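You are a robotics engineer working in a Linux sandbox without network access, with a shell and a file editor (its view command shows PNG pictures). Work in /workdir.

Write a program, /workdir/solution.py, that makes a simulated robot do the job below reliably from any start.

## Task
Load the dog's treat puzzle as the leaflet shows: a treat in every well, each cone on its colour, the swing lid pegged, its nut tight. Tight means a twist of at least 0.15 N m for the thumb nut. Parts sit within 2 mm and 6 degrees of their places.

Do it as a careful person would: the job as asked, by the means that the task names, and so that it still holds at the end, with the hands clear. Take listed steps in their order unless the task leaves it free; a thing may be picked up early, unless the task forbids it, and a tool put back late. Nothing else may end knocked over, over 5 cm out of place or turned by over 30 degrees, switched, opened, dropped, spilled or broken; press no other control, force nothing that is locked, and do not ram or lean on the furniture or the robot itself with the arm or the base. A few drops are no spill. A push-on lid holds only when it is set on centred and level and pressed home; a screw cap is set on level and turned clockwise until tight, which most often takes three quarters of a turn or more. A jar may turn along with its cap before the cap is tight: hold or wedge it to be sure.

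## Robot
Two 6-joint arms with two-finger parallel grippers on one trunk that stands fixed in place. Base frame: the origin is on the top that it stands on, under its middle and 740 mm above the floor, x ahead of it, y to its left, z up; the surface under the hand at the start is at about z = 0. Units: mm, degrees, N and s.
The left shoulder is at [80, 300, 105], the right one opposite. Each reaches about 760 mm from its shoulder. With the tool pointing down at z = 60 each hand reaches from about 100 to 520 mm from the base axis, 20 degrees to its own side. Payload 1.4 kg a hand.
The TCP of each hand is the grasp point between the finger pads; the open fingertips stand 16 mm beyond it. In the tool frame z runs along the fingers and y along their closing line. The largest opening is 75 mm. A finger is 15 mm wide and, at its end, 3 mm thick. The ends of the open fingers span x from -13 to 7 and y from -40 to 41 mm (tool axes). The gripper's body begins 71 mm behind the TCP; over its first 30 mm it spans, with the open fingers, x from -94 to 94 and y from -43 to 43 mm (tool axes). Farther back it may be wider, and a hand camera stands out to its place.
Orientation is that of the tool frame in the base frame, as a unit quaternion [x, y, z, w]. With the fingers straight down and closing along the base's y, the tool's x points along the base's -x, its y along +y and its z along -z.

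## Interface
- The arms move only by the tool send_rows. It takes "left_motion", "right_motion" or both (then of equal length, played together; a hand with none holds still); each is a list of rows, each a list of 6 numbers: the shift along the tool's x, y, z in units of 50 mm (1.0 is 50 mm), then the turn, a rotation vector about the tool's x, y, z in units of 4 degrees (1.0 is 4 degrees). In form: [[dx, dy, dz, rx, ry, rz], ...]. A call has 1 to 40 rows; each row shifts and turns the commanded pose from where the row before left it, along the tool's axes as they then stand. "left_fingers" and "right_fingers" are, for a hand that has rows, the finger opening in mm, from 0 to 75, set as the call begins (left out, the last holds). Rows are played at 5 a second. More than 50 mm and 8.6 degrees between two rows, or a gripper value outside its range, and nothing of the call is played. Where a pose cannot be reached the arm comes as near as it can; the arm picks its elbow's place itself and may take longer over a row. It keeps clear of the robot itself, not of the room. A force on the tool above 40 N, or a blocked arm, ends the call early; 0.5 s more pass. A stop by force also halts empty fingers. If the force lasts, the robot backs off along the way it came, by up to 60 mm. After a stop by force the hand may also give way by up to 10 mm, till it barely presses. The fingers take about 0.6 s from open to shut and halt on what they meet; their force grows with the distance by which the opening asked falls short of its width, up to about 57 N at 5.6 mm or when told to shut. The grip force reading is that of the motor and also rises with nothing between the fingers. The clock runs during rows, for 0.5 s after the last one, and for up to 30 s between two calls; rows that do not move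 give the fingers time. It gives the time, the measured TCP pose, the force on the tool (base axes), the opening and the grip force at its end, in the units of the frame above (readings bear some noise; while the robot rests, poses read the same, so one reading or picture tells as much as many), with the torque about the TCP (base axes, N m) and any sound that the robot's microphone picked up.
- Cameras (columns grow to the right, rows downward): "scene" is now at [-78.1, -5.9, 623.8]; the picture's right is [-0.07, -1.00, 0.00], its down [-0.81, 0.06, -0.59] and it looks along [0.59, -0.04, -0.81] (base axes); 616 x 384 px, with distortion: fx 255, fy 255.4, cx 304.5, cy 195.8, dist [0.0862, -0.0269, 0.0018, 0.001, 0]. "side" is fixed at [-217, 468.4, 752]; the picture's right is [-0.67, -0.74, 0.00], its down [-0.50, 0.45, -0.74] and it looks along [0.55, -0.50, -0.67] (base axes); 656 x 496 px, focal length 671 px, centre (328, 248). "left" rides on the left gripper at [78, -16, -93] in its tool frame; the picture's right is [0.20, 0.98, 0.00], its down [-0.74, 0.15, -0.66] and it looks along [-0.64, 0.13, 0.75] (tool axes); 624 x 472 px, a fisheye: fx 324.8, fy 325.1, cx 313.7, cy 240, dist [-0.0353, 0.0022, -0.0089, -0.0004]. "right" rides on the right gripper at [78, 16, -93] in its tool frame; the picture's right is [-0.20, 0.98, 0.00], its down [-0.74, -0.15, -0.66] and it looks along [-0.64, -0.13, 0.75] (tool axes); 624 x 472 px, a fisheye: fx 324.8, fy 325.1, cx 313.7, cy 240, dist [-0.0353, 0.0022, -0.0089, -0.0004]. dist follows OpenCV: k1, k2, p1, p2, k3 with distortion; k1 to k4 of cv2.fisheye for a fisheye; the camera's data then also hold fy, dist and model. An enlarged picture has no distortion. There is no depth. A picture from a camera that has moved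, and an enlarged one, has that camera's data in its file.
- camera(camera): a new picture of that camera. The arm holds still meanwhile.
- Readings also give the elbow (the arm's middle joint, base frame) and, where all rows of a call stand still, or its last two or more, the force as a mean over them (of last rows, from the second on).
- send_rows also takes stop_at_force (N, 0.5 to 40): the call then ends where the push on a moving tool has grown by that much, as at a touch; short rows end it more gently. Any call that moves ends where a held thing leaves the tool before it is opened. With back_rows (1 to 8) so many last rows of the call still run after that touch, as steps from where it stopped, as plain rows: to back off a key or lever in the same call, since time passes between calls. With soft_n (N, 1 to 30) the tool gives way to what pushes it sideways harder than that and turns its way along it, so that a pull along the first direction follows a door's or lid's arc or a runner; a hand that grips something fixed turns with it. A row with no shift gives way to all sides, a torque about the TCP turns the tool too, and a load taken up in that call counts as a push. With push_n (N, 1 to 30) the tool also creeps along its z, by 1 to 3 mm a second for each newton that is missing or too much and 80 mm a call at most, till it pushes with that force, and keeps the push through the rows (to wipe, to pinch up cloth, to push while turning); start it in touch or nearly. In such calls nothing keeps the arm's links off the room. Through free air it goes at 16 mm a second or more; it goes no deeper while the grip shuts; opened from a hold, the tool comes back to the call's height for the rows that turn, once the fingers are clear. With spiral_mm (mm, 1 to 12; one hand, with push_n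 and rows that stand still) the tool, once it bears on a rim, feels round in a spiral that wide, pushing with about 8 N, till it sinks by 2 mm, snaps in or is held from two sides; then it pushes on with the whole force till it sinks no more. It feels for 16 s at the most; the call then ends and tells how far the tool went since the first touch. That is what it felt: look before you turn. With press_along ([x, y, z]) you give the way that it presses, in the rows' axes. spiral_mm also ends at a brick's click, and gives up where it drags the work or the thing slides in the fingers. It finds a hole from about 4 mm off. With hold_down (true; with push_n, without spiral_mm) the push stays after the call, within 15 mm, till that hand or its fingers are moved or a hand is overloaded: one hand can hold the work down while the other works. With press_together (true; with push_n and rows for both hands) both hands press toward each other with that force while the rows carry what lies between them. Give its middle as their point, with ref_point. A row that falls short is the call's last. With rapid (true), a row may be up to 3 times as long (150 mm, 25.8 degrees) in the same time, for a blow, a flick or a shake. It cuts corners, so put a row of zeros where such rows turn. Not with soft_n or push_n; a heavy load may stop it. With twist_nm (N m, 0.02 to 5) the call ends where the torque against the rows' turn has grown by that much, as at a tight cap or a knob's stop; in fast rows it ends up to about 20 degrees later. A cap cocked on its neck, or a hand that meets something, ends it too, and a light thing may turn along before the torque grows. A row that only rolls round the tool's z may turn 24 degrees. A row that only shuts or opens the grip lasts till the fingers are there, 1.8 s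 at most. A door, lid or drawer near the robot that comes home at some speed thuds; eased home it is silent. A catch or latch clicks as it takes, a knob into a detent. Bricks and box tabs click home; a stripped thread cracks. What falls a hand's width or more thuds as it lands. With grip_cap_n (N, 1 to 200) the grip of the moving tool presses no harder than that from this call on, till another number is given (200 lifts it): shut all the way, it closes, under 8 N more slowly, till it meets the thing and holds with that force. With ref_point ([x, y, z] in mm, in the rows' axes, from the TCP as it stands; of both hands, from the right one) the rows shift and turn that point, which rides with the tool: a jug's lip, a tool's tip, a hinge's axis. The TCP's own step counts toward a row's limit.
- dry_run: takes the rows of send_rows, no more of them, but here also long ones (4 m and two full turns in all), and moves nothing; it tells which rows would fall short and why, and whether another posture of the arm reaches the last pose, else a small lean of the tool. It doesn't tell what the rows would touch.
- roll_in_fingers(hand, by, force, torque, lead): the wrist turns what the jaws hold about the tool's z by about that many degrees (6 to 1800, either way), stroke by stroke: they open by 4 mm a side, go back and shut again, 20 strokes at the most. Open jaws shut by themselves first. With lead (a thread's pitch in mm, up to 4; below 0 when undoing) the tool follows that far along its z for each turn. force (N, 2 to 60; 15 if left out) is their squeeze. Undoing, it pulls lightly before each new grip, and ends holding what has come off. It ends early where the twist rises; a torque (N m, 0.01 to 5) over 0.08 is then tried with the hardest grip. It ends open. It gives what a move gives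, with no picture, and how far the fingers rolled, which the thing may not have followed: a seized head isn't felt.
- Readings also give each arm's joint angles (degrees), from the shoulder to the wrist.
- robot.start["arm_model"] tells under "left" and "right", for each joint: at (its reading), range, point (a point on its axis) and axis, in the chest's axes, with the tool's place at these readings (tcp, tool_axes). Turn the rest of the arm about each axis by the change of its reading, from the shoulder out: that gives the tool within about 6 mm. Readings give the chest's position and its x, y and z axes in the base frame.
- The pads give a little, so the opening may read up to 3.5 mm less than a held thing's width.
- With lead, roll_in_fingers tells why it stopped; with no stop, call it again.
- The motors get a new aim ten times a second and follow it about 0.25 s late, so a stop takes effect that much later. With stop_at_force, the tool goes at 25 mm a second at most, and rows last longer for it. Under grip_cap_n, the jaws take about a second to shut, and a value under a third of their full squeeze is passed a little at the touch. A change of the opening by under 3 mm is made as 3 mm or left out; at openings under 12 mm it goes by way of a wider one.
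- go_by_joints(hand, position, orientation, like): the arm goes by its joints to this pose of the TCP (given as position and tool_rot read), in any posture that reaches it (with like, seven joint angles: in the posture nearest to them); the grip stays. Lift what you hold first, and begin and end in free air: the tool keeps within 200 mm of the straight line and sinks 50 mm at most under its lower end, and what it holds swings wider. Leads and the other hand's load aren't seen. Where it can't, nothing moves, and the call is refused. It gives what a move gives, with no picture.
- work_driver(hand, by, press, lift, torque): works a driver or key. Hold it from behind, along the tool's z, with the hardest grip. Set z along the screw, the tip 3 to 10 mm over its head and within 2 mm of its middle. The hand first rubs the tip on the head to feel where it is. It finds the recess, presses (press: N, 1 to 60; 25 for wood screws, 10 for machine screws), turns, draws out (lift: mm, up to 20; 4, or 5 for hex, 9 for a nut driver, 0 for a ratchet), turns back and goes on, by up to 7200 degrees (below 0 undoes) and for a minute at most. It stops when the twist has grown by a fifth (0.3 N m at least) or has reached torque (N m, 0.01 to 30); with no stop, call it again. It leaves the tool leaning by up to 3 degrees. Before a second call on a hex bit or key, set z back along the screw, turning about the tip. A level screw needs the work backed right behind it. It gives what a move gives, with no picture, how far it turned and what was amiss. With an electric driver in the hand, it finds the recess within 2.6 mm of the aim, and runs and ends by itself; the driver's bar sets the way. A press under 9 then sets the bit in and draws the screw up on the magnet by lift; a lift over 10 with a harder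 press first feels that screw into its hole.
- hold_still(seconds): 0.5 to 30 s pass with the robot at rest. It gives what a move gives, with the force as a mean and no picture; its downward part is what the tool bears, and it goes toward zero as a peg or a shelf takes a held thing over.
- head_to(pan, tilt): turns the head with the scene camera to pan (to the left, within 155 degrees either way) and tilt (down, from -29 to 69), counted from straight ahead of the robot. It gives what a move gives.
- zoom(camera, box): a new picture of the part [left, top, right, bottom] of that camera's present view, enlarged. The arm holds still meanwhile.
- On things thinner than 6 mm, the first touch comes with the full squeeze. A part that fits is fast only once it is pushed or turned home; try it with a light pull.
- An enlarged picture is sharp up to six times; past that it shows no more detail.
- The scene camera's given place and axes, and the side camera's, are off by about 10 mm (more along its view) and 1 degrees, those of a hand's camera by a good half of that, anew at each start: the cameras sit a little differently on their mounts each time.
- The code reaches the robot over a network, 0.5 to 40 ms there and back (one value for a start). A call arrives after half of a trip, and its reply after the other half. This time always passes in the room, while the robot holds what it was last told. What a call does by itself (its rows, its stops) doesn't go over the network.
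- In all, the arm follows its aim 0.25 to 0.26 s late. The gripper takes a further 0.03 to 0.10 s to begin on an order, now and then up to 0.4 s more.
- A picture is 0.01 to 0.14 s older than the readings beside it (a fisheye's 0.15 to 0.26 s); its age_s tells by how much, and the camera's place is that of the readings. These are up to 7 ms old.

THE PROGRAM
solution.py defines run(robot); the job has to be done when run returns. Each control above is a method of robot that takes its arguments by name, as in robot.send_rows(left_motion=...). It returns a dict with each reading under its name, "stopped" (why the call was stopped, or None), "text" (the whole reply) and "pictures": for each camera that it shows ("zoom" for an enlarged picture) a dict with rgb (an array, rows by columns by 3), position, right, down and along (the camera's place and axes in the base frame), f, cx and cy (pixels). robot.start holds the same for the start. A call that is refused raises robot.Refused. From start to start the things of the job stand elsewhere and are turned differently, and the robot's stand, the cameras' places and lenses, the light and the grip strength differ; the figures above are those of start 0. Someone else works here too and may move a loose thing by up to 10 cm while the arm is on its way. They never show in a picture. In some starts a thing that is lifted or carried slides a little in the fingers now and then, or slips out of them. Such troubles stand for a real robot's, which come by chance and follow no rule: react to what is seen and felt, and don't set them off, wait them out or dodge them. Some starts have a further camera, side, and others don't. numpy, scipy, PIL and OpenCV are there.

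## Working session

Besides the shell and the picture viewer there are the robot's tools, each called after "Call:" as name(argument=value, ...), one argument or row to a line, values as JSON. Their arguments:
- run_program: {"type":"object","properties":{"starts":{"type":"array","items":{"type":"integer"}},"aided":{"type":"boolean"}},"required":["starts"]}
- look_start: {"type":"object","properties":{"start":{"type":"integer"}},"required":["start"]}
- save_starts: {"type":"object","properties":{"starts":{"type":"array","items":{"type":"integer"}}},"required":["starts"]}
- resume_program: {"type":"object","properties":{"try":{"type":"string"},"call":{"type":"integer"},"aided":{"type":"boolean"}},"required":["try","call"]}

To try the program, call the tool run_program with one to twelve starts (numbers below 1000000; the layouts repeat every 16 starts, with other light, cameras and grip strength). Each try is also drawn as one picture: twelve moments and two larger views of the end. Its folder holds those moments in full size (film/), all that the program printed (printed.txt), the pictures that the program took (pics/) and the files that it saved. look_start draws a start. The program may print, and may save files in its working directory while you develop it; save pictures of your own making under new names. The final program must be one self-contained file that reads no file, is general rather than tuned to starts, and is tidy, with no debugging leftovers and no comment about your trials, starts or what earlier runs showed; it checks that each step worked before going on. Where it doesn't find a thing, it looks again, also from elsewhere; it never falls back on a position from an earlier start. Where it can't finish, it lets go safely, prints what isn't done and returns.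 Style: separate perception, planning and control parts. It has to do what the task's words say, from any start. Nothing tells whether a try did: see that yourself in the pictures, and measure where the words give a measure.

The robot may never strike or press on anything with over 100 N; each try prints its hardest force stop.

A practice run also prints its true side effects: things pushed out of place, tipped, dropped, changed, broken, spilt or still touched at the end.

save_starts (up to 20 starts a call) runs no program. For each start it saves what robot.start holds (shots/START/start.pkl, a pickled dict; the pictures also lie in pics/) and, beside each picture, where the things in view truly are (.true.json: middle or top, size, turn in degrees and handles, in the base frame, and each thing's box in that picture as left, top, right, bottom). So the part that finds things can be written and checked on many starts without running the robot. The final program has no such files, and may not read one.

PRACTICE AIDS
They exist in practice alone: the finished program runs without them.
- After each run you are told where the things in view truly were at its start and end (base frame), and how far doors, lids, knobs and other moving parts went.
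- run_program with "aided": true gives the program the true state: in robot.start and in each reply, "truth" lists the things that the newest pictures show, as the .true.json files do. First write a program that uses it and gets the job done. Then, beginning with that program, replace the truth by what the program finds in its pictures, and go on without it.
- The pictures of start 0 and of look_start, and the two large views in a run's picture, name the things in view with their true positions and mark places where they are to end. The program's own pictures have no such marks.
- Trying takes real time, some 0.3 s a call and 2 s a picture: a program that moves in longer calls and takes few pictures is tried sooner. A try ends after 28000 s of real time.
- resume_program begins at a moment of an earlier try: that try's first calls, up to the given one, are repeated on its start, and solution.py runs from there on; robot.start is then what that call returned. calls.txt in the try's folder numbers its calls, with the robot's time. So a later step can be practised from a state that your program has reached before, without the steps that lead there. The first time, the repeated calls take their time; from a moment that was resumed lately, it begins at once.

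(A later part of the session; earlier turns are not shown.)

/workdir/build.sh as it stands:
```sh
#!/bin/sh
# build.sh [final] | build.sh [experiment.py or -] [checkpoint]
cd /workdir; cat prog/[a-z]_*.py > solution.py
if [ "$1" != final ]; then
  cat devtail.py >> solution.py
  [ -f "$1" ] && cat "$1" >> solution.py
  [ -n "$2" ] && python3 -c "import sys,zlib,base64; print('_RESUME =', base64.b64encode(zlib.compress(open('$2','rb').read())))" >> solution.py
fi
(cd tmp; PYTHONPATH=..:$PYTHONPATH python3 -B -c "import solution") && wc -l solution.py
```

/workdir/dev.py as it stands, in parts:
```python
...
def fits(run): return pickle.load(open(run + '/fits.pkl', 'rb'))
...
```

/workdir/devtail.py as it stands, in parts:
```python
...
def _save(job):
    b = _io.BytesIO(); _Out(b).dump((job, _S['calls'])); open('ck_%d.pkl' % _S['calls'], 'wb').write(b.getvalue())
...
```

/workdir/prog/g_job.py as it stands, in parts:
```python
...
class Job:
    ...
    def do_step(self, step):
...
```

```bash
cd /workdir && cat prog/g_job.py devtail.py; cat exp/e8.py; cat ed.py; cat tmp/s2.py
```

```text
# ======================================================================================================================
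# The job
# ======================================================================================================================

HOVER = 4.5         # of a part over its place while the camera centres it
OVERSHOOT = 1.5     # by which the aim lies under a part's seat
TIGHT = 0.3         # N m
SETBACKS = 8        # in a row, after which a step is given up


class Job:
    def __init__(self, robot):
        self.robot = robot
        self.steps = leaflet_steps()
        self.table = Table(sum(self.steps, []))
        self.body = Body(robot, self.table)
        self.lookout = Lookout(self.body, self.table)

    # --------------------------------------------------------------------------------------------------------- taking

    def choose_grasp(self, arm, move):
        """The tool's pose in the frame of the thing."""
        thing, options = move.thing, grasps(move.thing.kind)
        cost = rate_taking(arm.model, thing.kind, thing.pose, self.table.blocks(thing)) + move.onward[:, None]
        return options[arm.choose(thing.pose @ options, cost, f"take the {thing.kind.name}")]

    def take(self, arm, move):
        """Takes the thing; False if it turns out to lie otherwise than the move was planned for."""
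        thing, kind, lean = move.thing, move.thing.kind, lean_of(move.thing.pose)
        self.table.letdowns.append(thing)
        arm.cross(thing.pose @ self.choose_grasp(arm, move), opening=kind.width + 2 * JAW_PLAY)
        self.lookout.find_thing(arm, thing)
        if abs(lean_of(thing.pose) - lean) > 30:
            return False
        grasp = self.choose_grasp(arm, move)
        tips = apply(thing.pose @ grasp, [0, 0, FINGERTIP])
        arm.hover(shift(0, 0, thing.points[:, 2].max() - tips[2] + 10) @ thing.pose @ grasp, within=2)
        self.lookout.see_thing(arm, thing)
        if arm.lower(thing.pose @ grasp, stage=12) > HELD_UP:
            raise Setback(f"the fingers met something beside the {kind.name}")
        hold = inv(arm.pose) @ thing.pose
        hold[1, 3] = -hold[1, 2] * kind.waist
        arm.grip(kind, hold)
        self.table.remove(thing)
        arm.rise(straight=40 if self.table.level(thing.middle) == BOARD_TOP else 22)
        return True

    # -------------------------------------------------------------------------------------------------------- placing

    def choose_heading(self, arm, place):
        turns = headings(place.kind)
        cost = rate_placing(arm.model, self.table, place, turns @ inv(arm.hold))
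        tools = place.pose(self.table.board, place.release) @ turns @ inv(arm.hold)
        return turns[arm.choose(tools, cost, f"bring the {place.kind.name} to its place")]

    def bring(self, arm, place):
        """Carries the load to just over the mouth of its place.

        Returns the tool's pose with the load at the level of the board, and how far the mouth is off that."""
        for _ in range(3):
            heading, board, hold = self.choose_heading(arm, place), self.table.board, arm.hold
            arm.cross(place.pose(board, place.entry) @ heading @ inv(hold))
            self.lookout.see_load(arm)
            target, aside = self.lookout.see_place(arm, place)
            if norm(gap(self.table.board, board)) < 10 and norm(gap(arm.hold, hold)) < 6:
                break
        for attempt in range(7):
            aim = shift(aside + (place.entry + HOVER) * UP) @ target @ heading @ inv(arm.hold)
            miss = gap(aim @ arm.hold, arm.pose @ arm.hold)[:3]
            if attempt and norm(miss * [1, 1, 0.2]) < 0.5 + 0.1 * attempt:
                break
            if attempt == 0 or norm(miss) > 8:
                arm.hover(aim, within=1.2)
            else:
                arm.settle(aim, within=0.8)
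            self.lookout.see_load(arm)
            target = place.pose(self.lookout.see_board(arm)[1], 0)
        return target @ heading @ inv(arm.hold), aside

    def insert(self, arm, place, tool, aside):
        """Lowers the load into its place, feeling for the way where it is held up."""
        depth = place.entry - place.release
        if norm(aside) > 1.2:
            if arm.lower(shift(aside + (place.entry - 7) * UP) @ tool, free_to=7) > HELD_UP:
                raise Setback("the peg missed the hole in the lid")
            arm.line(shift((place.entry - 7) * UP) @ tool, step=2.0)
        home = shift(0, 0, place.release - OVERSHOOT) @ tool
        left = arm.lower(home, free_to=depth + OVERSHOOT) - OVERSHOOT
        for _ in range(2):
            if left > HELD_UP:
                arm.feel_in(3)
                home = shift(*gap(arm.pose, home)[:2], 0) @ home
                left = arm.lower(home, free_to=np.inf) - OVERSHOOT
        if left > HELD_UP:
            raise Setback(f"the {place.kind.name} does not go into its place")

    def screw_on(self, arm, place, tool):
        arm.lower(shift(0, 0, place.entry - 4) @ tool, free_to=4)
        arm.screw(1800, TIGHT)

    def put(self, arm, place):
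        kind = place.kind
        for tries_left in (2, 1, 0):
            try:
                tool, aside = self.bring(arm, place)
                if kind is NUT:
                    self.screw_on(arm, place, tool)
                    break
                if kind is not TREAT:
                    self.insert(arm, place, tool, aside)
                arm.let_go(3.0)
                break
            except Setback:
                if not tries_left or not arm.holding():
                    raise
                self.withdraw(arm)
        self.withdraw(arm)
        place.filled = self.lookout.inspect(arm, place)
        if not place.filled:
            raise Setback(f"the {kind.name} does not sit in its place")

    @staticmethod
    def withdraw(arm):
        """Goes straight up till the hand and its load are free of whatever they may be in or around."""
        arm.rise(straight=np.clip(BOARD_TOP + STUD_HEIGHT + 10 - apply(arm.pose, arm.points)[:, 2].min(), 0, 45))

    def set_down(self, arm, spots):
        """Sets the load down on the first of the spots that suits the arm."""
        kind = arm.held
        with suppress(Setback):
            self.lookout.see_load(arm)
        tools, cost = rate_setting_down(arm.model, self.table, kind, arm.hold, spots)
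        tool = tools[arm.choose(tools, cost, f"set the {kind.name} down")]
        arm.hover(shift(0, 0, 14) @ tool, within=2)
        arm.lower(shift(0, 0, -OVERSHOOT) @ tool)
        self.table.loose.append(Thing(kind, arm.pose @ arm.hold))
        arm.let_go(3.0)
        self.withdraw(arm)

    # ------------------------------------------------------------------------------------------------------ the whole

    def advance(self, places):
        """Makes one move toward filling one of the places."""
        move = plan_move(self.body.models, self.table, places)
        if move is None or self.table.distrust(move.thing) > 1.5:
            self.lookout.search()
            move = plan_move(self.body.models, self.table, places)
        if move is None:
            raise Setback(f"no {places[0].kind.name} is in sight and in reach")
        arm = self.body.use(move.side)
        if not self.take(arm, move):
            return
        if move.spot is None:
            self.put(arm, move.place)
        else:
            self.set_down(arm, [move.spot])

    def free_hands(self):
        for arm in self.body.arms.values():
            if arm.parked is None:
                arm.held = arm.held if arm.holding() else None
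                self.withdraw(arm)
            if arm.held is not None:
                self.set_down(arm, free_spots(self.table, arm.held))

    def recover(self, places):
        """Empties the hands and looks at everything again. What is seen at one of the places may have fallen in."""
        self.free_hands()
        self.lookout.survey()
        for place in places:
            thing = self.table.thing_at(place)
            if thing is not None:
                arm = self.body.nearest_arm(thing.middle)
                arm.cross(plan_look(arm.model, thing.middle), opening=75)
                place.filled = self.lookout.inspect(arm, place)
                if place.filled:
                    self.table.loose.remove(thing)

    def do_step(self, step):
        setbacks, troubled = 0, False
        while places := [place for place in step if not place.filled]:
            try:
                if troubled:
                    self.recover(places)
                else:
                    self.advance(places)
                troubled = False
            except Setback:
                setbacks, troubled = setbacks + 1, True
                if setbacks >= SETBACKS + len(step) - len(places):
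                    raise

    def work(self):
        for step in self.steps:
            self.do_step(step)
        self.body.park()

    def run(self):
        self.lookout.get_bearings(View(self.robot.start["pictures"]["scene"]))
        self.lookout.survey()
        self.work()


def run(robot):
    Job(robot).run()


# ---- development tracing (not part of the final program)
import zlib as _zl, pickle as _pk, time as _tm, traceback as _tb
np.set_printoptions(precision=1, suppress=True, linewidth=200)
_LOG = open('trace.txt', 'w'); _S = dict(n=0, t=0, calls=0, fits=[], job=None)
def _log(*a): print('[%d %.0fs]' % (_S['calls'], _S['t']), *a, file=_LOG, flush=True)
class _Spy:
    def __init__(s, r): s._r = r; s.start = r.start; s.Refused = r.Refused
    def __getattr__(s, k):
        def call(**kw):
            r = getattr(s._r, k)(**kw); _S['calls'] += 1; _S['t'] = r.get('time_s', _S['t'])
            if r.get('truth'): _S['truth'] = r['truth']
            if r.get('stopped') or k in ('roll_in_fingers',) or 'spiral_mm' in kw or 'twist_nm' in kw or (k == 'dry_run' and 'short' in r['text']):
                _log(k, '|', ' '.join(l for l in r['text'].split('\n') if not l.startswith(('left_', 'right_', 'chest', 'head', 'time')))[:500])
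            return r
        return call
_vi = View.__init__
def _vinit(s, p): _vi(s, p); s.call = _S['calls']
View.__init__ = _vinit
def _wrap(owner, name, show):
    f = getattr(owner, name) if owner else globals()[name]
    def g(*a, **k):
        out = f(*a, **k)
        m = show(out, *a, **k)
        if m is not None: _log(name, m)
        return out
    setattr(owner, name, g) if owner else globals().__setitem__(name, g)
def _fit(out, view, kind, guess, spread, reach, hidden=None, pivot=None, lenience=0):
    _S['last'] = _S.get('last', [])[-30:] + [out]; _S['nfit'] = _S.get('nfit', 0) + 1
    _S['fits'].append(dict(call=view.call, cam=view.pose, kind=kind.name, nsolids=len(kind.solids), guess=guess, pose=out.pose, share=out.share, edges=out.edges, spread=spread, reach=reach, pivot=pivot,
                           hidden=None if hidden is None else _zl.compress(np.packbits(hidden).tobytes())))
def _q(pose):
    n = _S.pop('nfit', 1); f = [x for x in _S['last'] if x.pose is pose] or [max(_S['last'][-n:], key=lambda x: x.merit)]
    return '%sq=%.2f/%d/%d' % ('NONE ' if pose is None else '', f[0].share, f[0].edges, n)
def _g(k, o, g): return '' if o is None else gap(aligned(k, o, g), g)
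_wrap(None, 'fit', _fit)
_wrap(None, 'locate_board', lambda o, v, g, *a, **k: '%s %s' % (_q(o), '' if o is None else gap(o, g)))
_wrap(None, 'locate_resting', lambda o, v, k, g, *a: '%s %s %s at %s lean %s' % (k.name, _q(o), _g(k, o, g[0]), o is not None and o[:3, 3], o is not None and round(lean_of(o))))
_wrap(None, 'locate_held', lambda o, v, k, g, p, *a: '%s %s %s' % (k.name, _q(o), '' if o is None else _g(k, inv(p) @ o, inv(p) @ g)))
_wrap(None, 'locate_placed', lambda o, v, p, b, *a: '%s %s %s' % (p.kind.name, _q(o), '' if o is None else _g(p.kind, inv(b) @ o, p.pose(np.eye(4)))))
_wrap(None, 'lid_offset', lambda o, *a: '%s %s' % (o, _q(1)))
_wrap(None, 'plan_move', lambda m, *a: m and '==== %s %s from %s to %s cost %.1f' % (m.side, m.thing.kind.name, m.thing.pose[:3, 3], m.place.xy if m.spot is None else m.spot[:3, 3], m.cost))
_wrap(Kinematics, 'calibrate', lambda o, s, *a: 'misfit %.2f board %s %.1f dq %s slip %s stand %s' % (o[1], o[0][:3, 3], yaw_of(o[0]), s.offsets, gap(s.camera_slip, np.eye(4)), gap(s.stand, np.eye(4))))
_wrap(Arm, 'settle', lambda o, s, p, within=0: '%s trim %s' % (gap(p, s.pose), s.trim) if within < 5 else None)
_wrap(Arm, 'lower', lambda o, s, p, **k: 'left %.1f %s' % (o, gap(p, s.pose)[:2]))
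_wrap(Arm, 'grip', lambda o, s, k, h: 'width %.1f hold %s tilt %.0f q %s' % (s.width, h[:3, 3], 180 - lean_of(s.pose), s.joints.round()))
def _stock(o, s, *a): return ' '.join('%s(%.0f,%.0f|%.1f%s)' % (t.kind.name, *t.middle[:2], t.doubt, '' if lean_of(t.pose) < 5 else '|L%d' % lean_of(t.pose)) for t in s.table.loose)
_wrap(Lookout, 'survey', _stock); _wrap(Lookout, 'search', _stock)
_wrap(Lookout, 'inspect', lambda o, *a: str(o))
_wrap(Lookout, 'get_bearings', lambda o, s, *a: 'board %s %.1f trays %s leaflet %s err %s' % (s.table.board[:2, 3], yaw_of(s.table.board), [t[:2, 3].tolist() for t in s.table.trays], s.table.leaflet[:2, 3], gap(s.body.head_error, np.eye(4))))
_si = Setback.__init__
def _sinit(s, *a): _si(s, *a); _log('SETBACK', *a)
Setback.__init__ = _sinit
_ji = Job.__init__
def _jinit(s, r): _ji(s, r); _S['job'] = s
Job.__init__ = _jinit
import io as _io, base64 as _b64, zlib as _zl
_KINDS = {k.name: k for k in PARTS + (BOARD,)}
class _Out(_pk.Pickler):
    def persistent_id(s, o):
        if isinstance(o, Kind): return ('kind', o.name)
        if isinstance(o, _Spy): return ('robot', 0)
        if isinstance(o, np.ndarray) and o.size > 100000: return ('big', o.shape)
        if isinstance(o, type) and globals().get(o.__name__) is o and o.__module__ == Job.__module__: return ('class', o.__name__)
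def _save(job):
    b = _io.BytesIO(); _Out(b).dump((job, _S['calls'])); open('ck_%d.pkl' % _S['calls'], 'wb').write(b.getvalue())
def _restore(robot, data):
    class In(_pk.Unpickler):
        def persistent_load(s, p): return _KINDS[p[1]] if p[0] == 'kind' else robot if p[0] == 'robot' else globals()[p[1]] if p[0] == 'class' else np.zeros(p[1], np.float32)
    job, _S['calls'] = In(_io.BytesIO(data)).load(); _S['job'] = job
    return job
_adv = Job.advance
def _advance(s, *a, **k): _save(s); return _adv(s, *a, **k)
Job.advance = _advance
_RESUME = None
_run = run
def _resumed(robot, job): job.work()
def run(robot):
    robot = _Spy(robot)
    try: _resumed(robot, _restore(robot, _zl.decompress(_b64.b64decode(_RESUME)))) if _RESUME else _run(robot)
    except Exception: _log(_tb.format_exc()); print(_tb.format_exc()[-400:])
    finally: _pk.dump(_S['fits'], open('fits.pkl', 'wb'))

_g0, _l0 = Arm.grip, Arm.let_go
def _seen(s, kind, hold, tag):
    v = s.look(None if kind is LID else apply(s.pose @ hold, kind.points)); ex = s.pose @ hold
    r = fit(v, kind, ex, (3, 3, 1, .3, .3, .3), 4, s.hidden(v, load=False), s.pose @ shift(0, 0, 10), .4)
    _log('   ', tag, 'in tool', (inv(s.pose) @ r.pose)[:3, 3], 'world', r.pose[:3, 3], 'tool', s.pose[:3, 3], '%.2f' % r.share, 'w %.1f' % s.width)
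def _g1(s, kind, hold):
    _seen(s, kind, hold, 'before grip'); s.set_fingers(kind.width + 10, rows=6); _seen(s, kind, hold, 'waited'); _g0(s, kind, hold); _seen(s, kind, hold, 'after grip')
def _l1(s, play):
    kind, hold = s.held, s.hold; L = _S['job'].lookout
    _seen(s, kind, hold, 'before release'); v, b = L.see_board(s); pl = min(L.table.places, key=lambda p: norm(gap(p.pose(b), s.pose @ hold)[:2]))
    _log('    miss in tool', gap(s.pose @ hold, pl.pose(b))[:3] @ s.pose[:3, :3]); _l0(s, play)
    v, b = L.see_board(s); v = s.look(apply(pl.pose(b), kind.points * [1.5, 1.5, 1])); p = locate_placed(v, pl, b, s.hidden(v))
    if p is not None: _log('    landed in tool', gap(p, pl.pose(b))[:3] @ s.pose[:3, :3])
Arm.grip, Arm.let_go = _g1, _l1
def _resumed(robot, job):
    for _ in range(3): job.advance([p for p in job.steps[0] if not p.filled])
import glob
def rep(a, b, n=1):
    hits = [p for p in glob.glob('/workdir/prog/*.py') + ['/workdir/devtail.py'] if a in open(p).read()]
    assert len(hits) == 1, (len(hits), a)
    s = open(hits[0]).read(); assert n == 0 or s.count(a) == n, (s.count(a), a)
    open(hits[0], 'w').write(s.replace(a, b))
def cut(a, z, b):
    """replace from a up to (not including) z"""
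    hits = [p for p in glob.glob('/workdir/prog/*.py') if a in open(p).read()]
    assert len(hits) == 1, (len(hits), a)
    s = open(hits[0]).read(); assert s.count(a) == 1, a
    i = s.index(a); j = s.index(z, i + len(a)) if z else len(s)
    open(hits[0], 'w').write(s[:i] + b + s[j:])
exec(open('dev.py').read())
ims=[]
for a in sys.argv[1:]:
    run,c,kind,*n=a.split(':'); run='runs/'+run; G=[f for f in fits(run) if f['call']==int(c) and f['kind']==kind.replace('_',' ')]
    f=G[int(n[0])] if n else max(G,key=lambda f:f['share']*f['edges']**.5)
    ims.append(overlay(run,f,620,crop=kind not in('board','swing_lid')))
sheet(ims,3)
```

```bash
cd /workdir && ls runs/015_start5/ck_* runs/015_start10/ck_* runs/015_start0/ck_* && cat > exp/e9.py <<'EOF'

def _resumed(robot, job):
    job.do_step(job.steps[2]); job.do_step(job.steps[3])
    _save(job)
EOF
./build.sh exp/e9.py runs/015_start5/ck_265.pkl
```

```text
runs/015_start0/ck_127.pkl
runs/015_start0/ck_160.pkl
runs/015_start0/ck_193.pkl
runs/015_start0/ck_216.pkl
runs/015_start0/ck_247.pkl
runs/015_start0/ck_285.pkl
runs/015_start0/ck_60.pkl
runs/015_start0/ck_91.pkl
runs/015_start10/ck_109.pkl
runs/015_start10/ck_141.pkl
runs/015_start10/ck_177.pkl
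runs/015_start10/ck_209.pkl
runs/015_start10/ck_243.pkl
runs/015_start10/ck_276.pkl
runs/015_start10/ck_343.pkl
runs/015_start5/ck_124.pkl
runs/015_start5/ck_159.pkl
runs/015_start5/ck_191.pkl
runs/015_start5/ck_227.pkl
runs/015_start5/ck_265.pkl
runs/015_start5/ck_60.pkl
runs/015_start5/ck_91.pkl
1797 solution.py
```

Call:
resume_program(
  try="runs/015_start5",
  call=265,
)

```text
start 5: the program ran to its end; ended at 1448 s after 660 calls; force stops 0; side effects: none; picture: runs/017_start5/film.png
truly, at the start (base frame, mm): puzzle board middle [281.0, -54.0, 33.0], turned -175.0 degrees; round dog treat middle [417.0, 345.0, 12.0], turned 96.0 degrees; round dog treat middle [202.0, 86.0, 8.0], turned -40.0 degrees; round dog treat middle [107.0, 99.0, 8.0], turned -34.0 degrees; round dog treat middle [315.0, 133.0, 12.0], turned 162.0 degrees; round dog treat middle [348.0, 213.0, 12.0], turned 70.0 degrees; red hiding cone middle [363.0, 332.0, 24.0], turned -10.0 degrees; yellow hiding cone middle [441.0, 255.0, 24.0], turned 44.0 degrees; green hiding cone middle [392.0, 126.0, 24.0], turned -63.0 degrees; swing lid middle [402.0, -351.0, 10.0], turned -93.0 degrees; spacer ring middle [336.0, -268.0, 9.0], turned -93.0 degrees; locking peg middle [296.0, -366.0, 25.0], turned -93.0 degrees; locking peg middle [293.0, -428.0, 25.0], turned -93.0 degrees; thumb nut middle [279.0, -244.0, 15.0], turned 163.0 degrees; treat puzzle parts tray middle [350.0, 235.0, 6.0], turned -90.0 degrees; treat puzzle parts tray middle [342.0, -348.0, 9.0], turned -93.0 degrees
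truly, at the end (base frame, mm): puzzle board middle [281.0, -54.0, 33.0], turned -175.0 degrees; round dog treat middle [332.0, -85.0, 17.0], turned 148.0 degrees; round dog treat middle [201.0, -19.0, 17.0], turned -57.0 degrees; round dog treat middle [276.0, -13.0, 17.0], turned -16.0 degrees; round dog treat middle [352.0, -7.0, 17.0], turned -22.0 degrees; red hiding cone middle [363.0, 332.0, 24.0], turned -10.0 degrees; yellow hiding cone middle [441.0, 255.0, 24.0], turned 44.0 degrees; green hiding cone middle [392.0, 126.0, 24.0], turned -63.0 degrees; swing lid middle [283.0, -89.0, 38.0], turned 5.0 degrees; spacer ring middle [336.0, -268.0, 9.0], turned -93.0 degrees; locking peg middle [194.0, -98.0, 40.0], turned -29.0 degrees; locking peg middle [374.0, -81.0, 40.0], turned 3.0 degrees; thumb nut middle [279.0, -244.0, 15.0], turned 163.0 degrees; teal t-shirt middle [184.0, 546.0, 46.0], its own corners (two of the hem, then the upper outer ends) [[141.0, 448.0, 2.0], [160.0, 480.0, 1.0], [224.0, 450.0, 30.0], [209.0, 450.0, 4.0]], the middle of its top edge [205.0, 605.0, 79.0], 13% lying open; treat puzzle leaflet middle [605.0, -56.0, 133.0], turned -91.0 degrees; treat puzzle parts tray middle [342.0, -348.0, 9.0], turned -93.0 degrees
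~~~~~~~~^^^^^^^^^^^^
  File "solution.py", line 1465, in find_thing
    self._update(thing, locate_resting(view, kind, guesses, arm.hidden(view)), 25)
    ~~~~~~~~~~~~^^^^^^^^^^^^^^^^^^^^^^^^^^^^^^^^^^^^^^^^^^^^^^^^^^^^^^^^^^^^^^^^^^
  File "solution.py", line 1475, in _update
    raise Setback(f"the {thing.kind.name} is not where it was seen")
<run_path>.Setback: the peg is not where it was seen
```

```bash
cd /workdir && cut -c1-220 runs/017_start5/trace.txt | head -120
```

```text
[265 0s] plan_move ==== right peg from [ 288.5 -364.3    4. ] to (90.0, 36.0) cost 1.4
[268 419s] locate_resting peg q=0.98/106/1 [-0.5  0.1 -0.3 -0.  -0.  -0. ] at [ 290.3 -369.1    3.7] lean 0
[272 425s] settle [-0.4 -0.9 -0.7 -0.1  0.3 -0.1] trim [0.  0.  0.  0.  0.1 0.2]
[273 425s] locate_resting peg q=0.97/109/1 [ 0.7  1.  -0.1 -0.   0.1 -0. ] at [ 291.1 -368.1    3.6] lean 0
[276 428s] lower left 0.7 [-0.5 -0. ]
[277 431s] grip width 20.9 hold [ 0.4  0.  42.7] tilt 0 q [-15.   8. 114.  60.  91.   1.]
[282 437s] locate_held peg q=0.99/79/1 [-0.4 -0.3 -0.5  1.  -0.4 -0. ]
[283 437s] locate_board q=0.88/407/1 [-0.1  0.2  0.1 -0.1  0.1 -0.1]
[283 437s] lid_offset [-0.2  0.5 -0. ] q=0.81/22/1
[286 443s] settle [-0.8  0.5  0.1  0.1  0.1  0.2] trim [ 0.1  0.   0.   0.  -0.1  0.1]
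[287 443s] locate_held peg q=0.96/82/1 [ 0.6  0.5  2.6 -0.7 -0.1 -0. ]
[288 443s] locate_board q=0.79/340/1 [ 0.7 -0.1  0.4 -0.   0.2  0.1]
[289 446s] settle [ 0.7  0.1 -0.3  0.1 -0.  -0. ] trim [ 0.   0.1  0.  -0.1 -0.1  0. ]
[290 446s] locate_held peg q=0.93/79/1 [-0.1 -0.1  0.4 -0.1  0.1  0. ]
[291 446s] locate_board q=0.81/348/1 [ 0.2  0.  -0.  -0.   0.1 -0. ]
[293 453s] settle [ 0.  -0.1 -0.8 -0.1  0.1  0.1] trim [-0.  -0.1  0.1  0.  -0.1 -0.1]
[294 453s] locate_held peg q=0.93/80/1 [ 0.1  0.2  0.2 -0.1  0.1 -0. ]
[295 453s] locate_board q=0.82/359/1 [ 0.1 -0.   0.2 -0.   0.2 -0. ]
[296 457s] settle [ 0.1 -0.3 -0.3  0.   0.  -0.1] trim [-0.1 -0.1  0.2 -0.  -0.1 -0.1]
[297 457s] locate_held peg q=0.94/80/1 [-0.   0.1 -0.2 -0.  -0.  -0. ]
[298 457s] locate_board q=0.82/356/1 [-0.  -0.2  0.2 -0.1  0.2 -0. ]
[299 460s] settle [-0.2 -0.2  0.2  0.   0.2  0.2] trim [-0.1 -0.1  0.2  0.1 -0.2 -0.3]
[300 460s] locate_held peg q=0.96/82/1 [ 0.  -0.2 -0.   0.1 -0.   0. ]
[301 460s] locate_board q=0.82/362/1 [-0.2  0.1  0.1 -0.1  0.2  0.1]
[302 464s] settle [ 0.6 -0.  -0.1 -0.1 -0.1 -0. ] trim [-0.1 -0.   0.1  0.  -0.1 -0.3]
[303 464s] locate_held peg q=0.92/78/1 [-0.  -0.   0.  -0.   0.2  0. ]
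[304 464s] locate_board q=0.81/350/1 [-0.2  0.1  0.3 -0.1  0.2 -0. ]
[308 468s] lower left 1.4 [ 0.  -0.4]
[312 472s] locate_board q=0.79/374/1 [ 0.4 -1.   1.4 -0.1  0.3 -0.2]
[313 472s] locate_placed peg NONE q=0.48/52/1 
[313 472s] inspect False
[313 472s] SETBACK the peg does not sit in its place
[316 477s] locate_board q=0.83/561/1 [ 0.   0.6 -0.  -0.  -0.  -1.2]
[323 477s] survey thumb nut(276,-246|0.0) thumb nut(135,679|3.9|L89) thumb nut(97,493|2.9|L89) peg(288,-429|0.0) spacer(331,-269|0.0) peg(187,-96|2.9) yellow cone(438,253|0.0) green cone(390,124|0.0) spacer(359,628|3.0|L
[325 484s] locate_board q=0.75/457/1 [-0.7  0.3  0.1 -0.1  0.1  0.1]
[326 484s] locate_placed peg NONE q=0.54/58/1 
[326 484s] inspect False
[326 484s] plan_move ==== right peg from [ 288.  -428.8    4. ] to (90.0, 36.0) cost 0.8
[329 489s] locate_resting peg q=0.97/105/1 [-0.3 -0.1 -0.6 -0.  -0.   0. ] at [ 286.9 -431.     3.4] lean 0
[333 494s] settle [ 1.9 -0.6 -0.5 -0.2 -0.2  0.2] trim [-0.   0.1  0.  -0.2 -0.  -0.3]
[334 494s] locate_resting peg q=0.96/108/1 [ 0.3  0.6  0.3 -0.   0.  -0. ] at [ 287.2 -430.4    3.7] lean 0
[337 498s] lower left 0.8 [0.1 0.2]
[338 500s] grip width 20.9 hold [ 0.2 -0.1 42.8] tilt 0 q [-28.  11. 110.  60.  91.   1.]
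[343 506s] locate_held peg q=0.97/74/1 [-1.5  0.4 -1.9 -0.1 -0.4 -0. ]
[344 506s] locate_board q=0.85/384/1 [-1.2 -0.4  1.  -0.1  0.1  0.1]
[344 506s] lid_offset [-0. -0.  0.] q=0.26/7/1
[351 523s] settle [  0.4  -0.9 -11.5  -0.8   0.4   0.1] trim [-0.2  1.5  1.5 -1.5  0.2 -0.4]
[352 523s] locate_held peg q=0.96/73/1 [-0.  -0.  -0.2 -0.  -0.1 -0. ]
[353 523s] locate_board q=0.82/364/1 [ 1.3  0.8 -0.6 -0.1  0.1 -0. ]
[361 541s] settle [  1.5   0.8 -13.9  -0.9   0.9  -0.2] trim [-0.3  1.5  1.5 -1.5  0.2 -0.1]
[362 541s] locate_held peg q=0.99/73/1 [ 0.2 -0.1  0.   0.1 -0.1  0. ]
[363 541s] locate_board q=0.81/364/1 [-0.2  0.3 -0.1 -0.1  0.1 -0. ]
[371 558s] settle [  1.6   1.7 -13.4  -0.8   0.6   0.1] trim [-0.3  1.5  1.5 -1.5  0.  -0.2]
[372 558s] locate_held peg q=0.99/74/1 [-0.5  0.3 -0.1 -0.1 -0.2 -0. ]
[373 558s] locate_board q=0.83/372/1 [ 0.   0.1 -0.5 -0.1  0.1 -0. ]
[381 576s] settle [  0.9   0.6 -13.7  -1.1   0.7   0. ] trim [-0.3  1.5  1.5 -1.5 -0.1 -0.3]
[382 576s] locate_held peg q=0.96/73/1 [ 0.1  0.1  0.  -0.1 -0.1 -0. ]
[383 576s] locate_board q=0.83/371/1 [-0.4 -0.3 -0.4 -0.1  0.1 -0. ]
[391 594s] settle [  1.4   0.8 -13.6  -0.7   0.4   0. ] trim [-0.3  1.5  1.5 -1.5  0.2 -0.3]
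[392 594s] locate_held peg q=0.97/74/1 [-0.3 -0.1 -0.4  0.1 -0.2  0. ]
[393 594s] locate_board q=0.83/368/1 [ 0.4  0.2 -0.2 -0.1  0.1  0. ]
[401 611s] settle [  1.1   0.6 -13.7  -0.9   0.5   0. ] trim [-0.5  1.5  1.5 -1.5  0.3 -0.6]
[402 611s] locate_held peg q=0.97/75/1 [ 0.2 -0.   0.2 -0.   0.  -0. ]
[403 611s] locate_board q=0.83/367/1 [ 0.2 -0.4 -0.4 -0.1  0.1 -0. ]
[411 629s] settle [  0.9   1.  -13.6  -0.9   0.7  -0.1] trim [-0.3  1.5  1.5 -1.5  0.5 -0.4]
[412 629s] locate_held peg q=0.99/75/1 [ 0.1 -0.1  0.   0.   0.   0. ]
[413 629s] locate_board q=0.83/372/1 [ 0.2 -0.1 -0.4 -0.1  0.1  0. ]
[414 630s] lower left 43.8 [0.8 1.1]
[415 647s] send_rows | right joints allow a turn about the tool's z of: [120.0, -130.0] the right tool went since the first touch: [-0.2, 0.7, 0.0]
[416 648s] lower left 43.2 [0.  0.5]
[417 665s] send_rows | right joints allow a turn about the tool's z of: [120.0, -130.0] the right tool went since the first touch: [0.2, 0.7, 0.1]
[418 666s] lower left 43.3 [ 0.7 -0.8]
[418 666s] SETBACK the peg does not go into its place
[424 670s] locate_held peg q=0.95/72/1 [-0.2 -0.1 -0.1  0.1 -0.1  0. ]
[425 670s] locate_board q=0.84/371/1 [-0.3 -1.7 -0.1 -0.1  0.1 -0.2]
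[425 670s] lid_offset [-0. -0.  0.] q=0.22/6/1
[433 688s] settle [  1.6   2.4 -13.1  -0.8   0.5   0.2] trim [-0.4  1.5  1.5 -1.5  0.3 -0.6]
[434 688s] locate_held peg q=0.97/75/1 [ 0.3  0.3  0.  -0.1  0.1 -0. ]
[435 688s] locate_board q=0.82/367/1 [ 0.3  1.9 -0.5 -0.   0.1  0.1]
[443 705s] settle [  1.2   1.3 -13.6  -0.8   0.6   0.1] trim [-0.4  1.5  1.5 -1.5  0.4 -0.8]
[444 705s] locate_held peg q=0.97/75/1 [-0.2  0.1 -0.1 -0.1 -0.1 -0. ]
[445 705s] locate_board q=0.83/370/1 [-0.   0.1 -0.2 -0.1  0.1  0. ]
[453 723s] settle [  1.4   1.5 -13.3  -0.9   0.5   0.2] trim [-0.4  1.5  1.5 -1.5  0.5 -0.8]
[454 723s] locate_held peg q=0.97/75/1 [-0.  -0.1 -0.1  0.  -0.1  0. ]
[455 723s] locate_board q=0.83/372/1 [ 0.1 -0.  -0.2 -0.1  0.1  0. ]
[463 741s] settle [  1.4   1.3 -13.6  -0.9   0.9   0.1] trim [-0.5  1.5  1.5 -1.5  0.6 -0.8]
[464 741s] locate_held peg q=0.96/74/1 [ 0.1  0.1  0.  -0.1 -0.  -0. ]
[465 741s] locate_board q=0.85/377/1 [ 0.1 -0.4 -0.3 -0.1  0.1 -0.1]
[473 758s] settle [  1.2   1.4 -13.5  -0.7   0.6   0. ] trim [-0.5  1.5  1.5 -1.5  0.6 -0.8]
[474 758s] locate_held peg q=0.96/73/1 [-0.1 -0.2 -0.1  0.1 -0.   0. ]
[475 758s] locate_board q=0.84/377/1 [-0.3  0.1 -0.2 -0.1  0.1  0. ]
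[483 776s] settle [  1.9   1.3 -13.5  -0.8   0.6   0.1] trim [-0.5  1.5  1.5 -1.5  0.6 -0.7]
[484 776s] locate_held peg q=0.97/74/1 [0.3 0.  0.1 0.  0.1 0. ]
[485 776s] locate_board q=0.81/360/1 [-0.5  0.7 -0.4 -0.1  0.1  0.1]
[493 794s] settle [  1.9   1.3 -13.3  -0.7   0.5   0.1] trim [-0.6  1.5  1.5 -1.5  0.7 -0.9]
[494 794s] locate_held peg q=0.96/74/1 [-0.3  0.2 -0.1 -0.1 -0.1 -0. ]
[495 794s] locate_board q=0.80/354/1 [ 0.2 -0.2 -0.2 -0.1  0.1 -0.1]
[496 795s] lower left 43.5 [1.6 1.3]
[497 812s] send_rows | right joints allow a turn about the tool's z of: [120.0, -130.0] the right tool went since the first touch: [-0.1, 0.6, -0.1]
[498 813s] lower left 43.1 [ 0.1 -0.1]
[499 829s] send_rows | right joints allow a turn about the tool's z of: [120.0, -130.0] the right tool went since the first touch: [0.1, 0.9, 0.1]
[500 830s] lower left 43.1 [0.1 0.2]
[500 830s] SETBACK the peg does not go into its place
[506 835s] locate_held peg q=0.93/71/1 [ 0.1 -0.2 -0.   0.2 -0.   0. ]
[507 835s] locate_board q=0.84/370/1 [ 0.8 -2.1  0.1 -0.1  0.1 -0.2]
[507 835s] lid_offset [-0. -0.  0.] q=0.22/6/1
[515 852s] settle [  2.2   3.  -13.   -0.6   0.3   0.1] trim [-0.6  1.5  1.5 -1.5  1.  -1.4]
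[516 852s] locate_held peg q=0.95/72/1 [ 0.  -0.  -0.1 -0.   0.  -0. ]
[517 852s] locate_board q=0.82/367/1 [-0.2  1.6 -0.2 -0.1  0.1  0.2]
[525 870s] settle [  1.5   2.4 -13.4  -0.6   0.5   0.1] trim [-0.6  1.5  1.5 -1.5  0.8 -1.4]
[526 870s] locate_held peg q=0.96/73/1 [-0.1  0.  -0.  -0.  -0.1 -0. ]
[527 870s] locate_board q=0.81/365/1 [-0.2  0.1 -0.4 -0.1  0.1 -0.1]
[535 888s] settle [  1.1   1.  -13.6  -1.    0.8   0.1] trim [-0.7  1.5  1.5 -1.5  0.3 -1.3]
[536 888s] locate_held peg q=0.95/72/1 [-0.1  0.  -0.1 -0.  -0.1 -0. ]
[537 888s] locate_board q=0.82/369/1 [-0.6  0.6 -0.4 -0.1  0.1  0.1]
[545 906s] settle [  2.    1.7 -13.7  -0.8   0.6  -0.2] trim [-0.7  1.5  1.5 -1.5  0.5 -1.2]
[546 906s] locate_held peg q=0.97/74/1 [ 0.   0.1 -0.1 -0.1 -0.1 -0. ]
[547 906s] locate_board q=0.83/365/1 [ 0.5 -0.6 -0.5 -0.1  0.1 -0.1]
[555 923s] settle [  2.    2.  -13.8  -0.8   0.4   0.2] trim [-0.8  1.5  1.5 -1.5  1.1 -1.5]
[556 923s] locate_held peg q=0.97/74/1 [-0. -0. -0.  0. -0.  0.]
```

View /workdir/runs/017_start5/film.png

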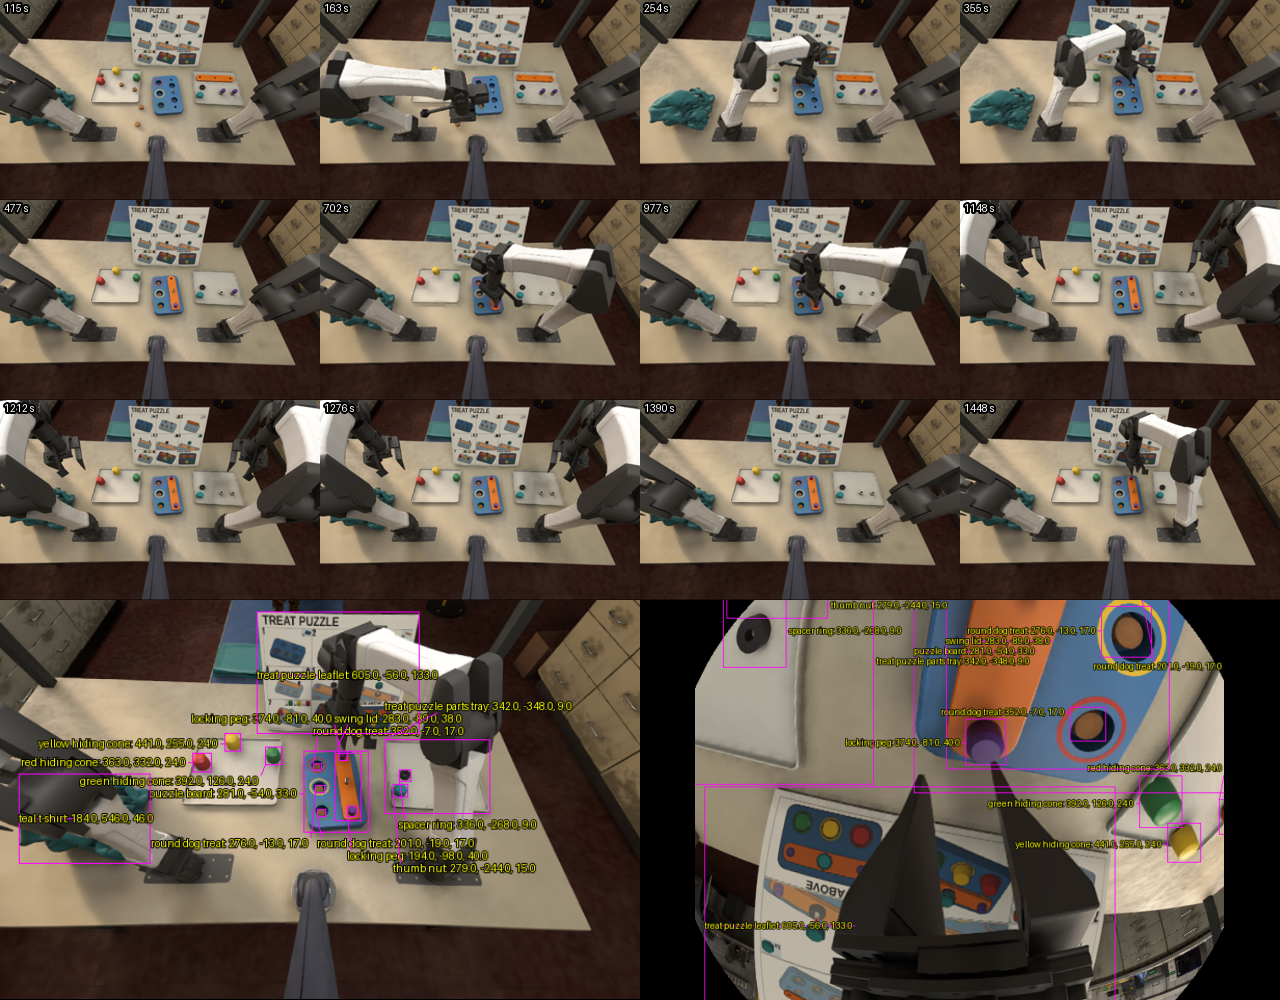

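```bash
cd /workdir && cat dev.py; cut -c1-200 runs/017_start5/trace.txt | grep -E "placed|resting|SETB|====" | tail -32; PYTHONPATH=.:$PYTHONPATH python3 tmp/s2.py 017_start5:313:peg 017_start5:326:peg 017_start5:303:peg
```

```text
import zlib, glob, json, pickle, sys, time
from PIL import Image
for _f in sorted(glob.glob('/workdir/prog/[a-z]_*.py')): exec(compile(open(_f).read(), _f, 'exec'))
np.set_printoptions(precision=2, suppress=True, linewidth=170)
def load(path):
    d = json.load(open(path + '.json')); d['rgb'] = np.array(Image.open(path + '.png').convert('RGB')); return View(d)
def dots(im, px, c, r=0):
    for p in np.reshape(px, (-1, 2)):
        if np.abs(p).max() < 5000: cv2.circle(im, tuple(np.round(p).astype(int).tolist()), r, c, -1)
def rect(T, size, n=40):
    t = np.linspace(-1, 1, n); o = np.ones(n)
    return apply(T, np.c_[np.r_[t, t, o, -o] * size[0] / 2, np.r_[o, -o, t, t] * size[1] / 2, np.zeros(4 * n)])
def sheet(ims, cols, name='tmp/m.png'):
    h = max(i.shape[0] for i in ims); w = max(i.shape[1] for i in ims); rows = -(-len(ims) // cols)
    out = np.zeros((rows * h, cols * w, 3), np.uint8)
    for k, i in enumerate(ims): out[k // cols * h:k // cols * h + i.shape[0], k % cols * w:k % cols * w + i.shape[1]] = i
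    Image.fromarray(out).save(name)
NAMES = {'round dog treat': 'treat', 'locking peg': 'peg', 'spacer ring': 'spacer', 'red hiding cone': 'red cone', 'green hiding cone': 'green cone', 'yellow hiding cone': 'yellow cone'}
KIND = {k.name: k for k in PARTS + (BOARD,)}
def fitview(run, f):
    v = load(picfile(run, f['call'])); v.pose = f['cam']; return v
def picfile(run, call):
    C = [int(l.split()[0]) for l in open(run + '/calls.txt') if l.split()[-1] in ('camera', 'zoom')]
    P = sorted((p[:-4] for p in glob.glob(run + '/pics/*.png') if '/000_' not in p), key=lambda p: int(p.split('/')[-1].split('_')[0]))
    if len(P) < len(C): return P[len(P) - len(C) + C.index(call + C[-len(P)] - min(f['call'] for f in fits(run)))]
    return P[C.index(call)]
def fithidden(v, f): return None if f['hidden'] is None else np.unpackbits(np.frombuffer(zlib.decompress(f['hidden']),np.uint8))[:v.size.prod()].reshape(v.size[::-1]) > 0
def overlay(run, f, size=400, pose=None, crop=True):
    v = fitview(run, f); k = KIND[f['kind']]; k = replace(k, solids=k.solids[:f.get('nsolids', 9)]); pose = f['pose'] if pose is None else pose; hid = fithidden(v, f)
    pts = [circle(*c[:4])[0] for c in k.circles] + ([outline(v, pose, k.solids)[0]] if k.solids else [])
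    px = v.pixels(apply(pose, np.vstack(pts))); im = np.clip(255 * (v.image / 255) ** .8, 0, 255).astype(np.uint8)
    c = np.clip((px.min(0) + px.max(0)) / 2, 0, v.size); h = min(max(np.ptp(px, axis=0).max() * .85, 30), 312) if crop else 312
    if not crop: c = v.size / 2
    s = size / (2 * h); M = np.float32([[s, 0, size / 2 - s * c[0]], [0, s, size / 2 - s * c[1]]])
    im = cv2.warpAffine(im, M, (size, size), flags=cv2.INTER_CUBIC)
    if hid is not None:
        m = cv2.warpAffine(np.uint8(hid), M, (size, size)); im[(m > 0) & (cv2.erode(m, np.ones((3, 3))) == 0)] = (90, 90, 0)
    found, n = match_edges(v, k, pose, 3, hid)
    dots(im, (px - c) * s + size / 2, (255, 255, 255)); dots(im, (found[:, 3:5] - c) * s + size / 2, (0, 255, 0), 1)
    cv2.putText(im, '%d %s %.2f' % (f['call'], f['kind'], f['share']), (4, 14), 0, .45, (255, 255, 0), 1); return im
def fits(run): return pickle.load(open(run + '/fits.pkl', 'rb'))
def show(run, calls, cols=4, size=380, kind=None, crop=True):
    F = fits(run); ims = []
    for c in calls:
        c_f = [f for f in F if f['call'] == c and (kind is None or f['kind'] == kind)]
        c_f = [f for f in c_f if f['kind'] == c_f[-1]['kind']]
        ims.append(overlay(run, max(c_f, key=lambda f: f['share'] * f['edges']), size, crop=crop))
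    sheet(ims, cols)
[642 1066s] SETBACK the peg does not sit in its place
[655 1078s] locate_placed peg NONE q=0.53/57/1 
[655 1078s] plan_move ==== right peg from [365.6 -81.4  32. ] to (-90.0, 36.0) cost 4.7
[686 1122s] plan_move ==== right peg from [365.6 -81.4  32. ] to (-90.0, 36.0) cost 4.7
[689 1130s] locate_resting peg NONE q=0.50/55/8  at False lean False
[689 1130s] SETBACK the peg is not where it was seen
[702 1142s] locate_placed peg NONE q=0.52/56/1 
[702 1142s] plan_move ==== right peg from [365.6 -81.4  32. ] to (-90.0, 36.0) cost 5.7
[733 1186s] plan_move ==== right peg from [365.6 -81.4  32. ] to (-90.0, 36.0) cost 5.7
[736 1193s] locate_resting peg NONE q=0.43/49/8  at False lean False
[736 1193s] SETBACK the peg is not where it was seen
[749 1206s] locate_placed peg NONE q=0.52/56/1 
[749 1206s] plan_move ==== right peg from [365.6 -81.4  32. ] to (-90.0, 36.0) cost 6.7
[780 1249s] plan_move ==== right peg from [365.6 -81.4  32. ] to (-90.0, 36.0) cost 6.7
[783 1257s] locate_resting peg NONE q=0.44/46/8  at False lean False
[783 1257s] SETBACK the peg is not where it was seen
[796 1270s] locate_placed peg NONE q=0.53/57/1 
[796 1270s] plan_move ==== right peg from [365.6 -81.4  32. ] to (-90.0, 36.0) cost 7.7
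[827 1313s] plan_move ==== right peg from [365.6 -81.4  32. ] to (-90.0, 36.0) cost 7.7
[830 1321s] locate_resting peg NONE q=0.41/42/8  at False lean False
[830 1321s] SETBACK the peg is not where it was seen
[844 1334s] locate_placed peg NONE q=0.54/58/1 
[844 1334s] plan_move ==== right peg from [365.6 -81.4  32. ] to (-90.0, 36.0) cost 8.7
[875 1377s] plan_move ==== right peg from [365.6 -81.4  32. ] to (-90.0, 36.0) cost 8.7
[878 1385s] locate_resting peg NONE q=0.42/43/8  at False lean False
[878 1385s] SETBACK the peg is not where it was seen
[891 1397s] locate_placed peg NONE q=0.51/55/1 
[891 1397s] plan_move ==== right peg from [365.6 -81.4  32. ] to (-90.0, 36.0) cost 9.7
[922 1441s] plan_move ==== right peg from [365.6 -81.4  32. ] to (-90.0, 36.0) cost 9.7
[925 1448s] locate_resting peg NONE q=0.41/42/8  at False lean False
[925 1448s] SETBACK the peg is not where it was seen
    self._update(thing, locate_resting(view, kind, guesses, arm.hidden(view)), 25)Traceback (most recent call last):
  File "/workdir/tmp/s2.py", line 6, in <module>
    ims.append(overlay(run,f,620,crop=kind not in('board','swing_lid')))
               ~~~~~~~^^^^^^^^^^^^^^^^^^^^^^^^^^^^^^^^^^^^^^^^^^^^^^^^^
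  File "<string>", line 29, in overlay
  File "<string>", line 21, in fitview
  File "<string>", line 25, in picfile
ValueError: 310 is not in list
```

View /workdir/tmp/m.png

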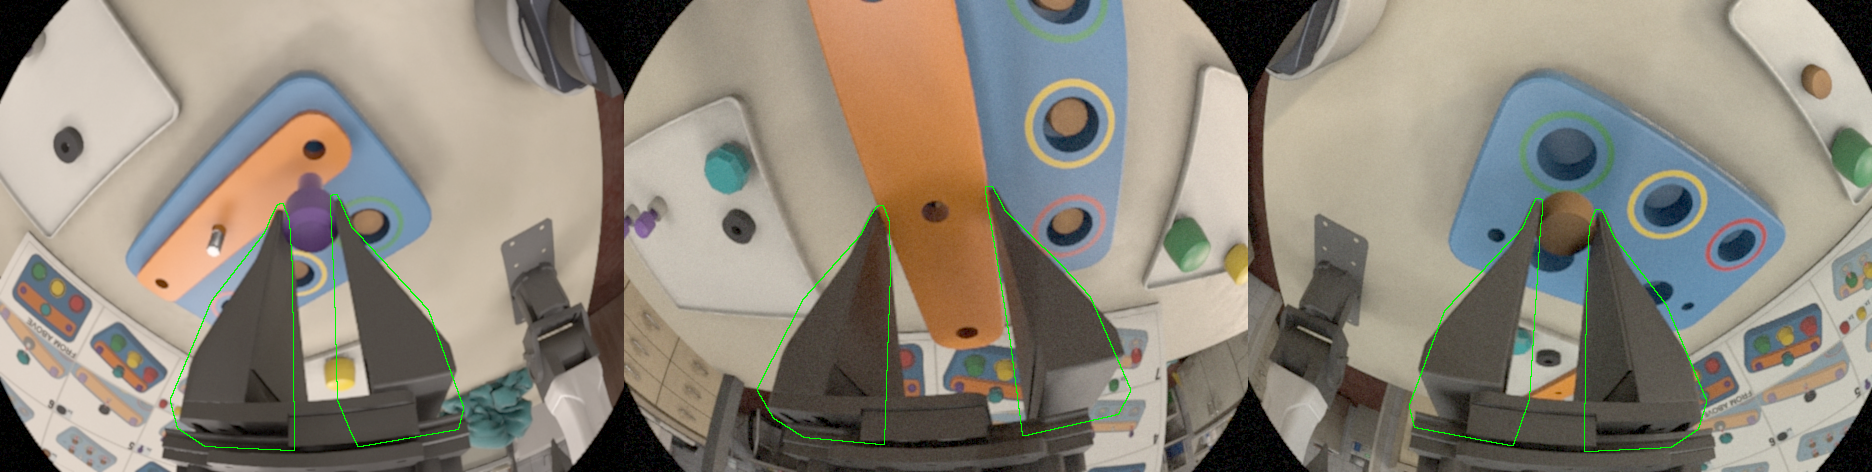

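```bash
cd /workdir && sed -n '262,272p;310,316p' runs/017_start5/calls.txt; ls runs/017_start5/pics | grep png | head -12; ls runs/017_start5/pics | grep -c png; grep -cE "camera|zoom" runs/017_start5/calls.txt; head -3 runs/017_start5/calls.txt
```

```text
262 412.9 s send_rows
263 415.0 s send_rows
264 415.9 s send_rows
265 416.0 s camera
266 416.4 s dry_run
267 419.3 s send_rows
268 419.3 s camera
269 419.4 s dry_run
270 420.3 s send_rows
271 421.5 s send_rows
272 424.8 s send_rows
310 471.2 s send_rows
311 472.4 s send_rows
312 472.4 s camera
313 472.4 s zoom
314 477.4 s send_rows
315 477.4 s camera
316 478.3 s zoom
308_right.png
311_right.png
316_zoom.png
325_zoom.png
326_right.png
331_zoom.png
332_right.png
334_zoom.png
335_right.png
338_zoom.png
339_right.png
341_zoom.png
274
347
1 3.0 s head_to
2 6.7 s send_rows
3 10.4 s send_rows
```

```bash
cd /workdir && python3 - <<'EOF'
s=open('dev.py').read()
s=s.replace("    if len(P) < len(C): return P[len(P) - len(C) + C.index(call + C[-len(P)] - min(f['call'] for f in fits(run)))]\n    return P[C.index(call)]","    return P[C[-len(P):].index(call)]")
open('dev.py','w').write(s)
EOF
PYTHONPATH=.:$PYTHONPATH python3 tmp/s2.py 017_start5:313:peg 017_start5:326:peg 017_start5:303:peg 017_start5:689:peg 017_start5:655:peg 017_start5:273:peg
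```

```text
(no output)
```

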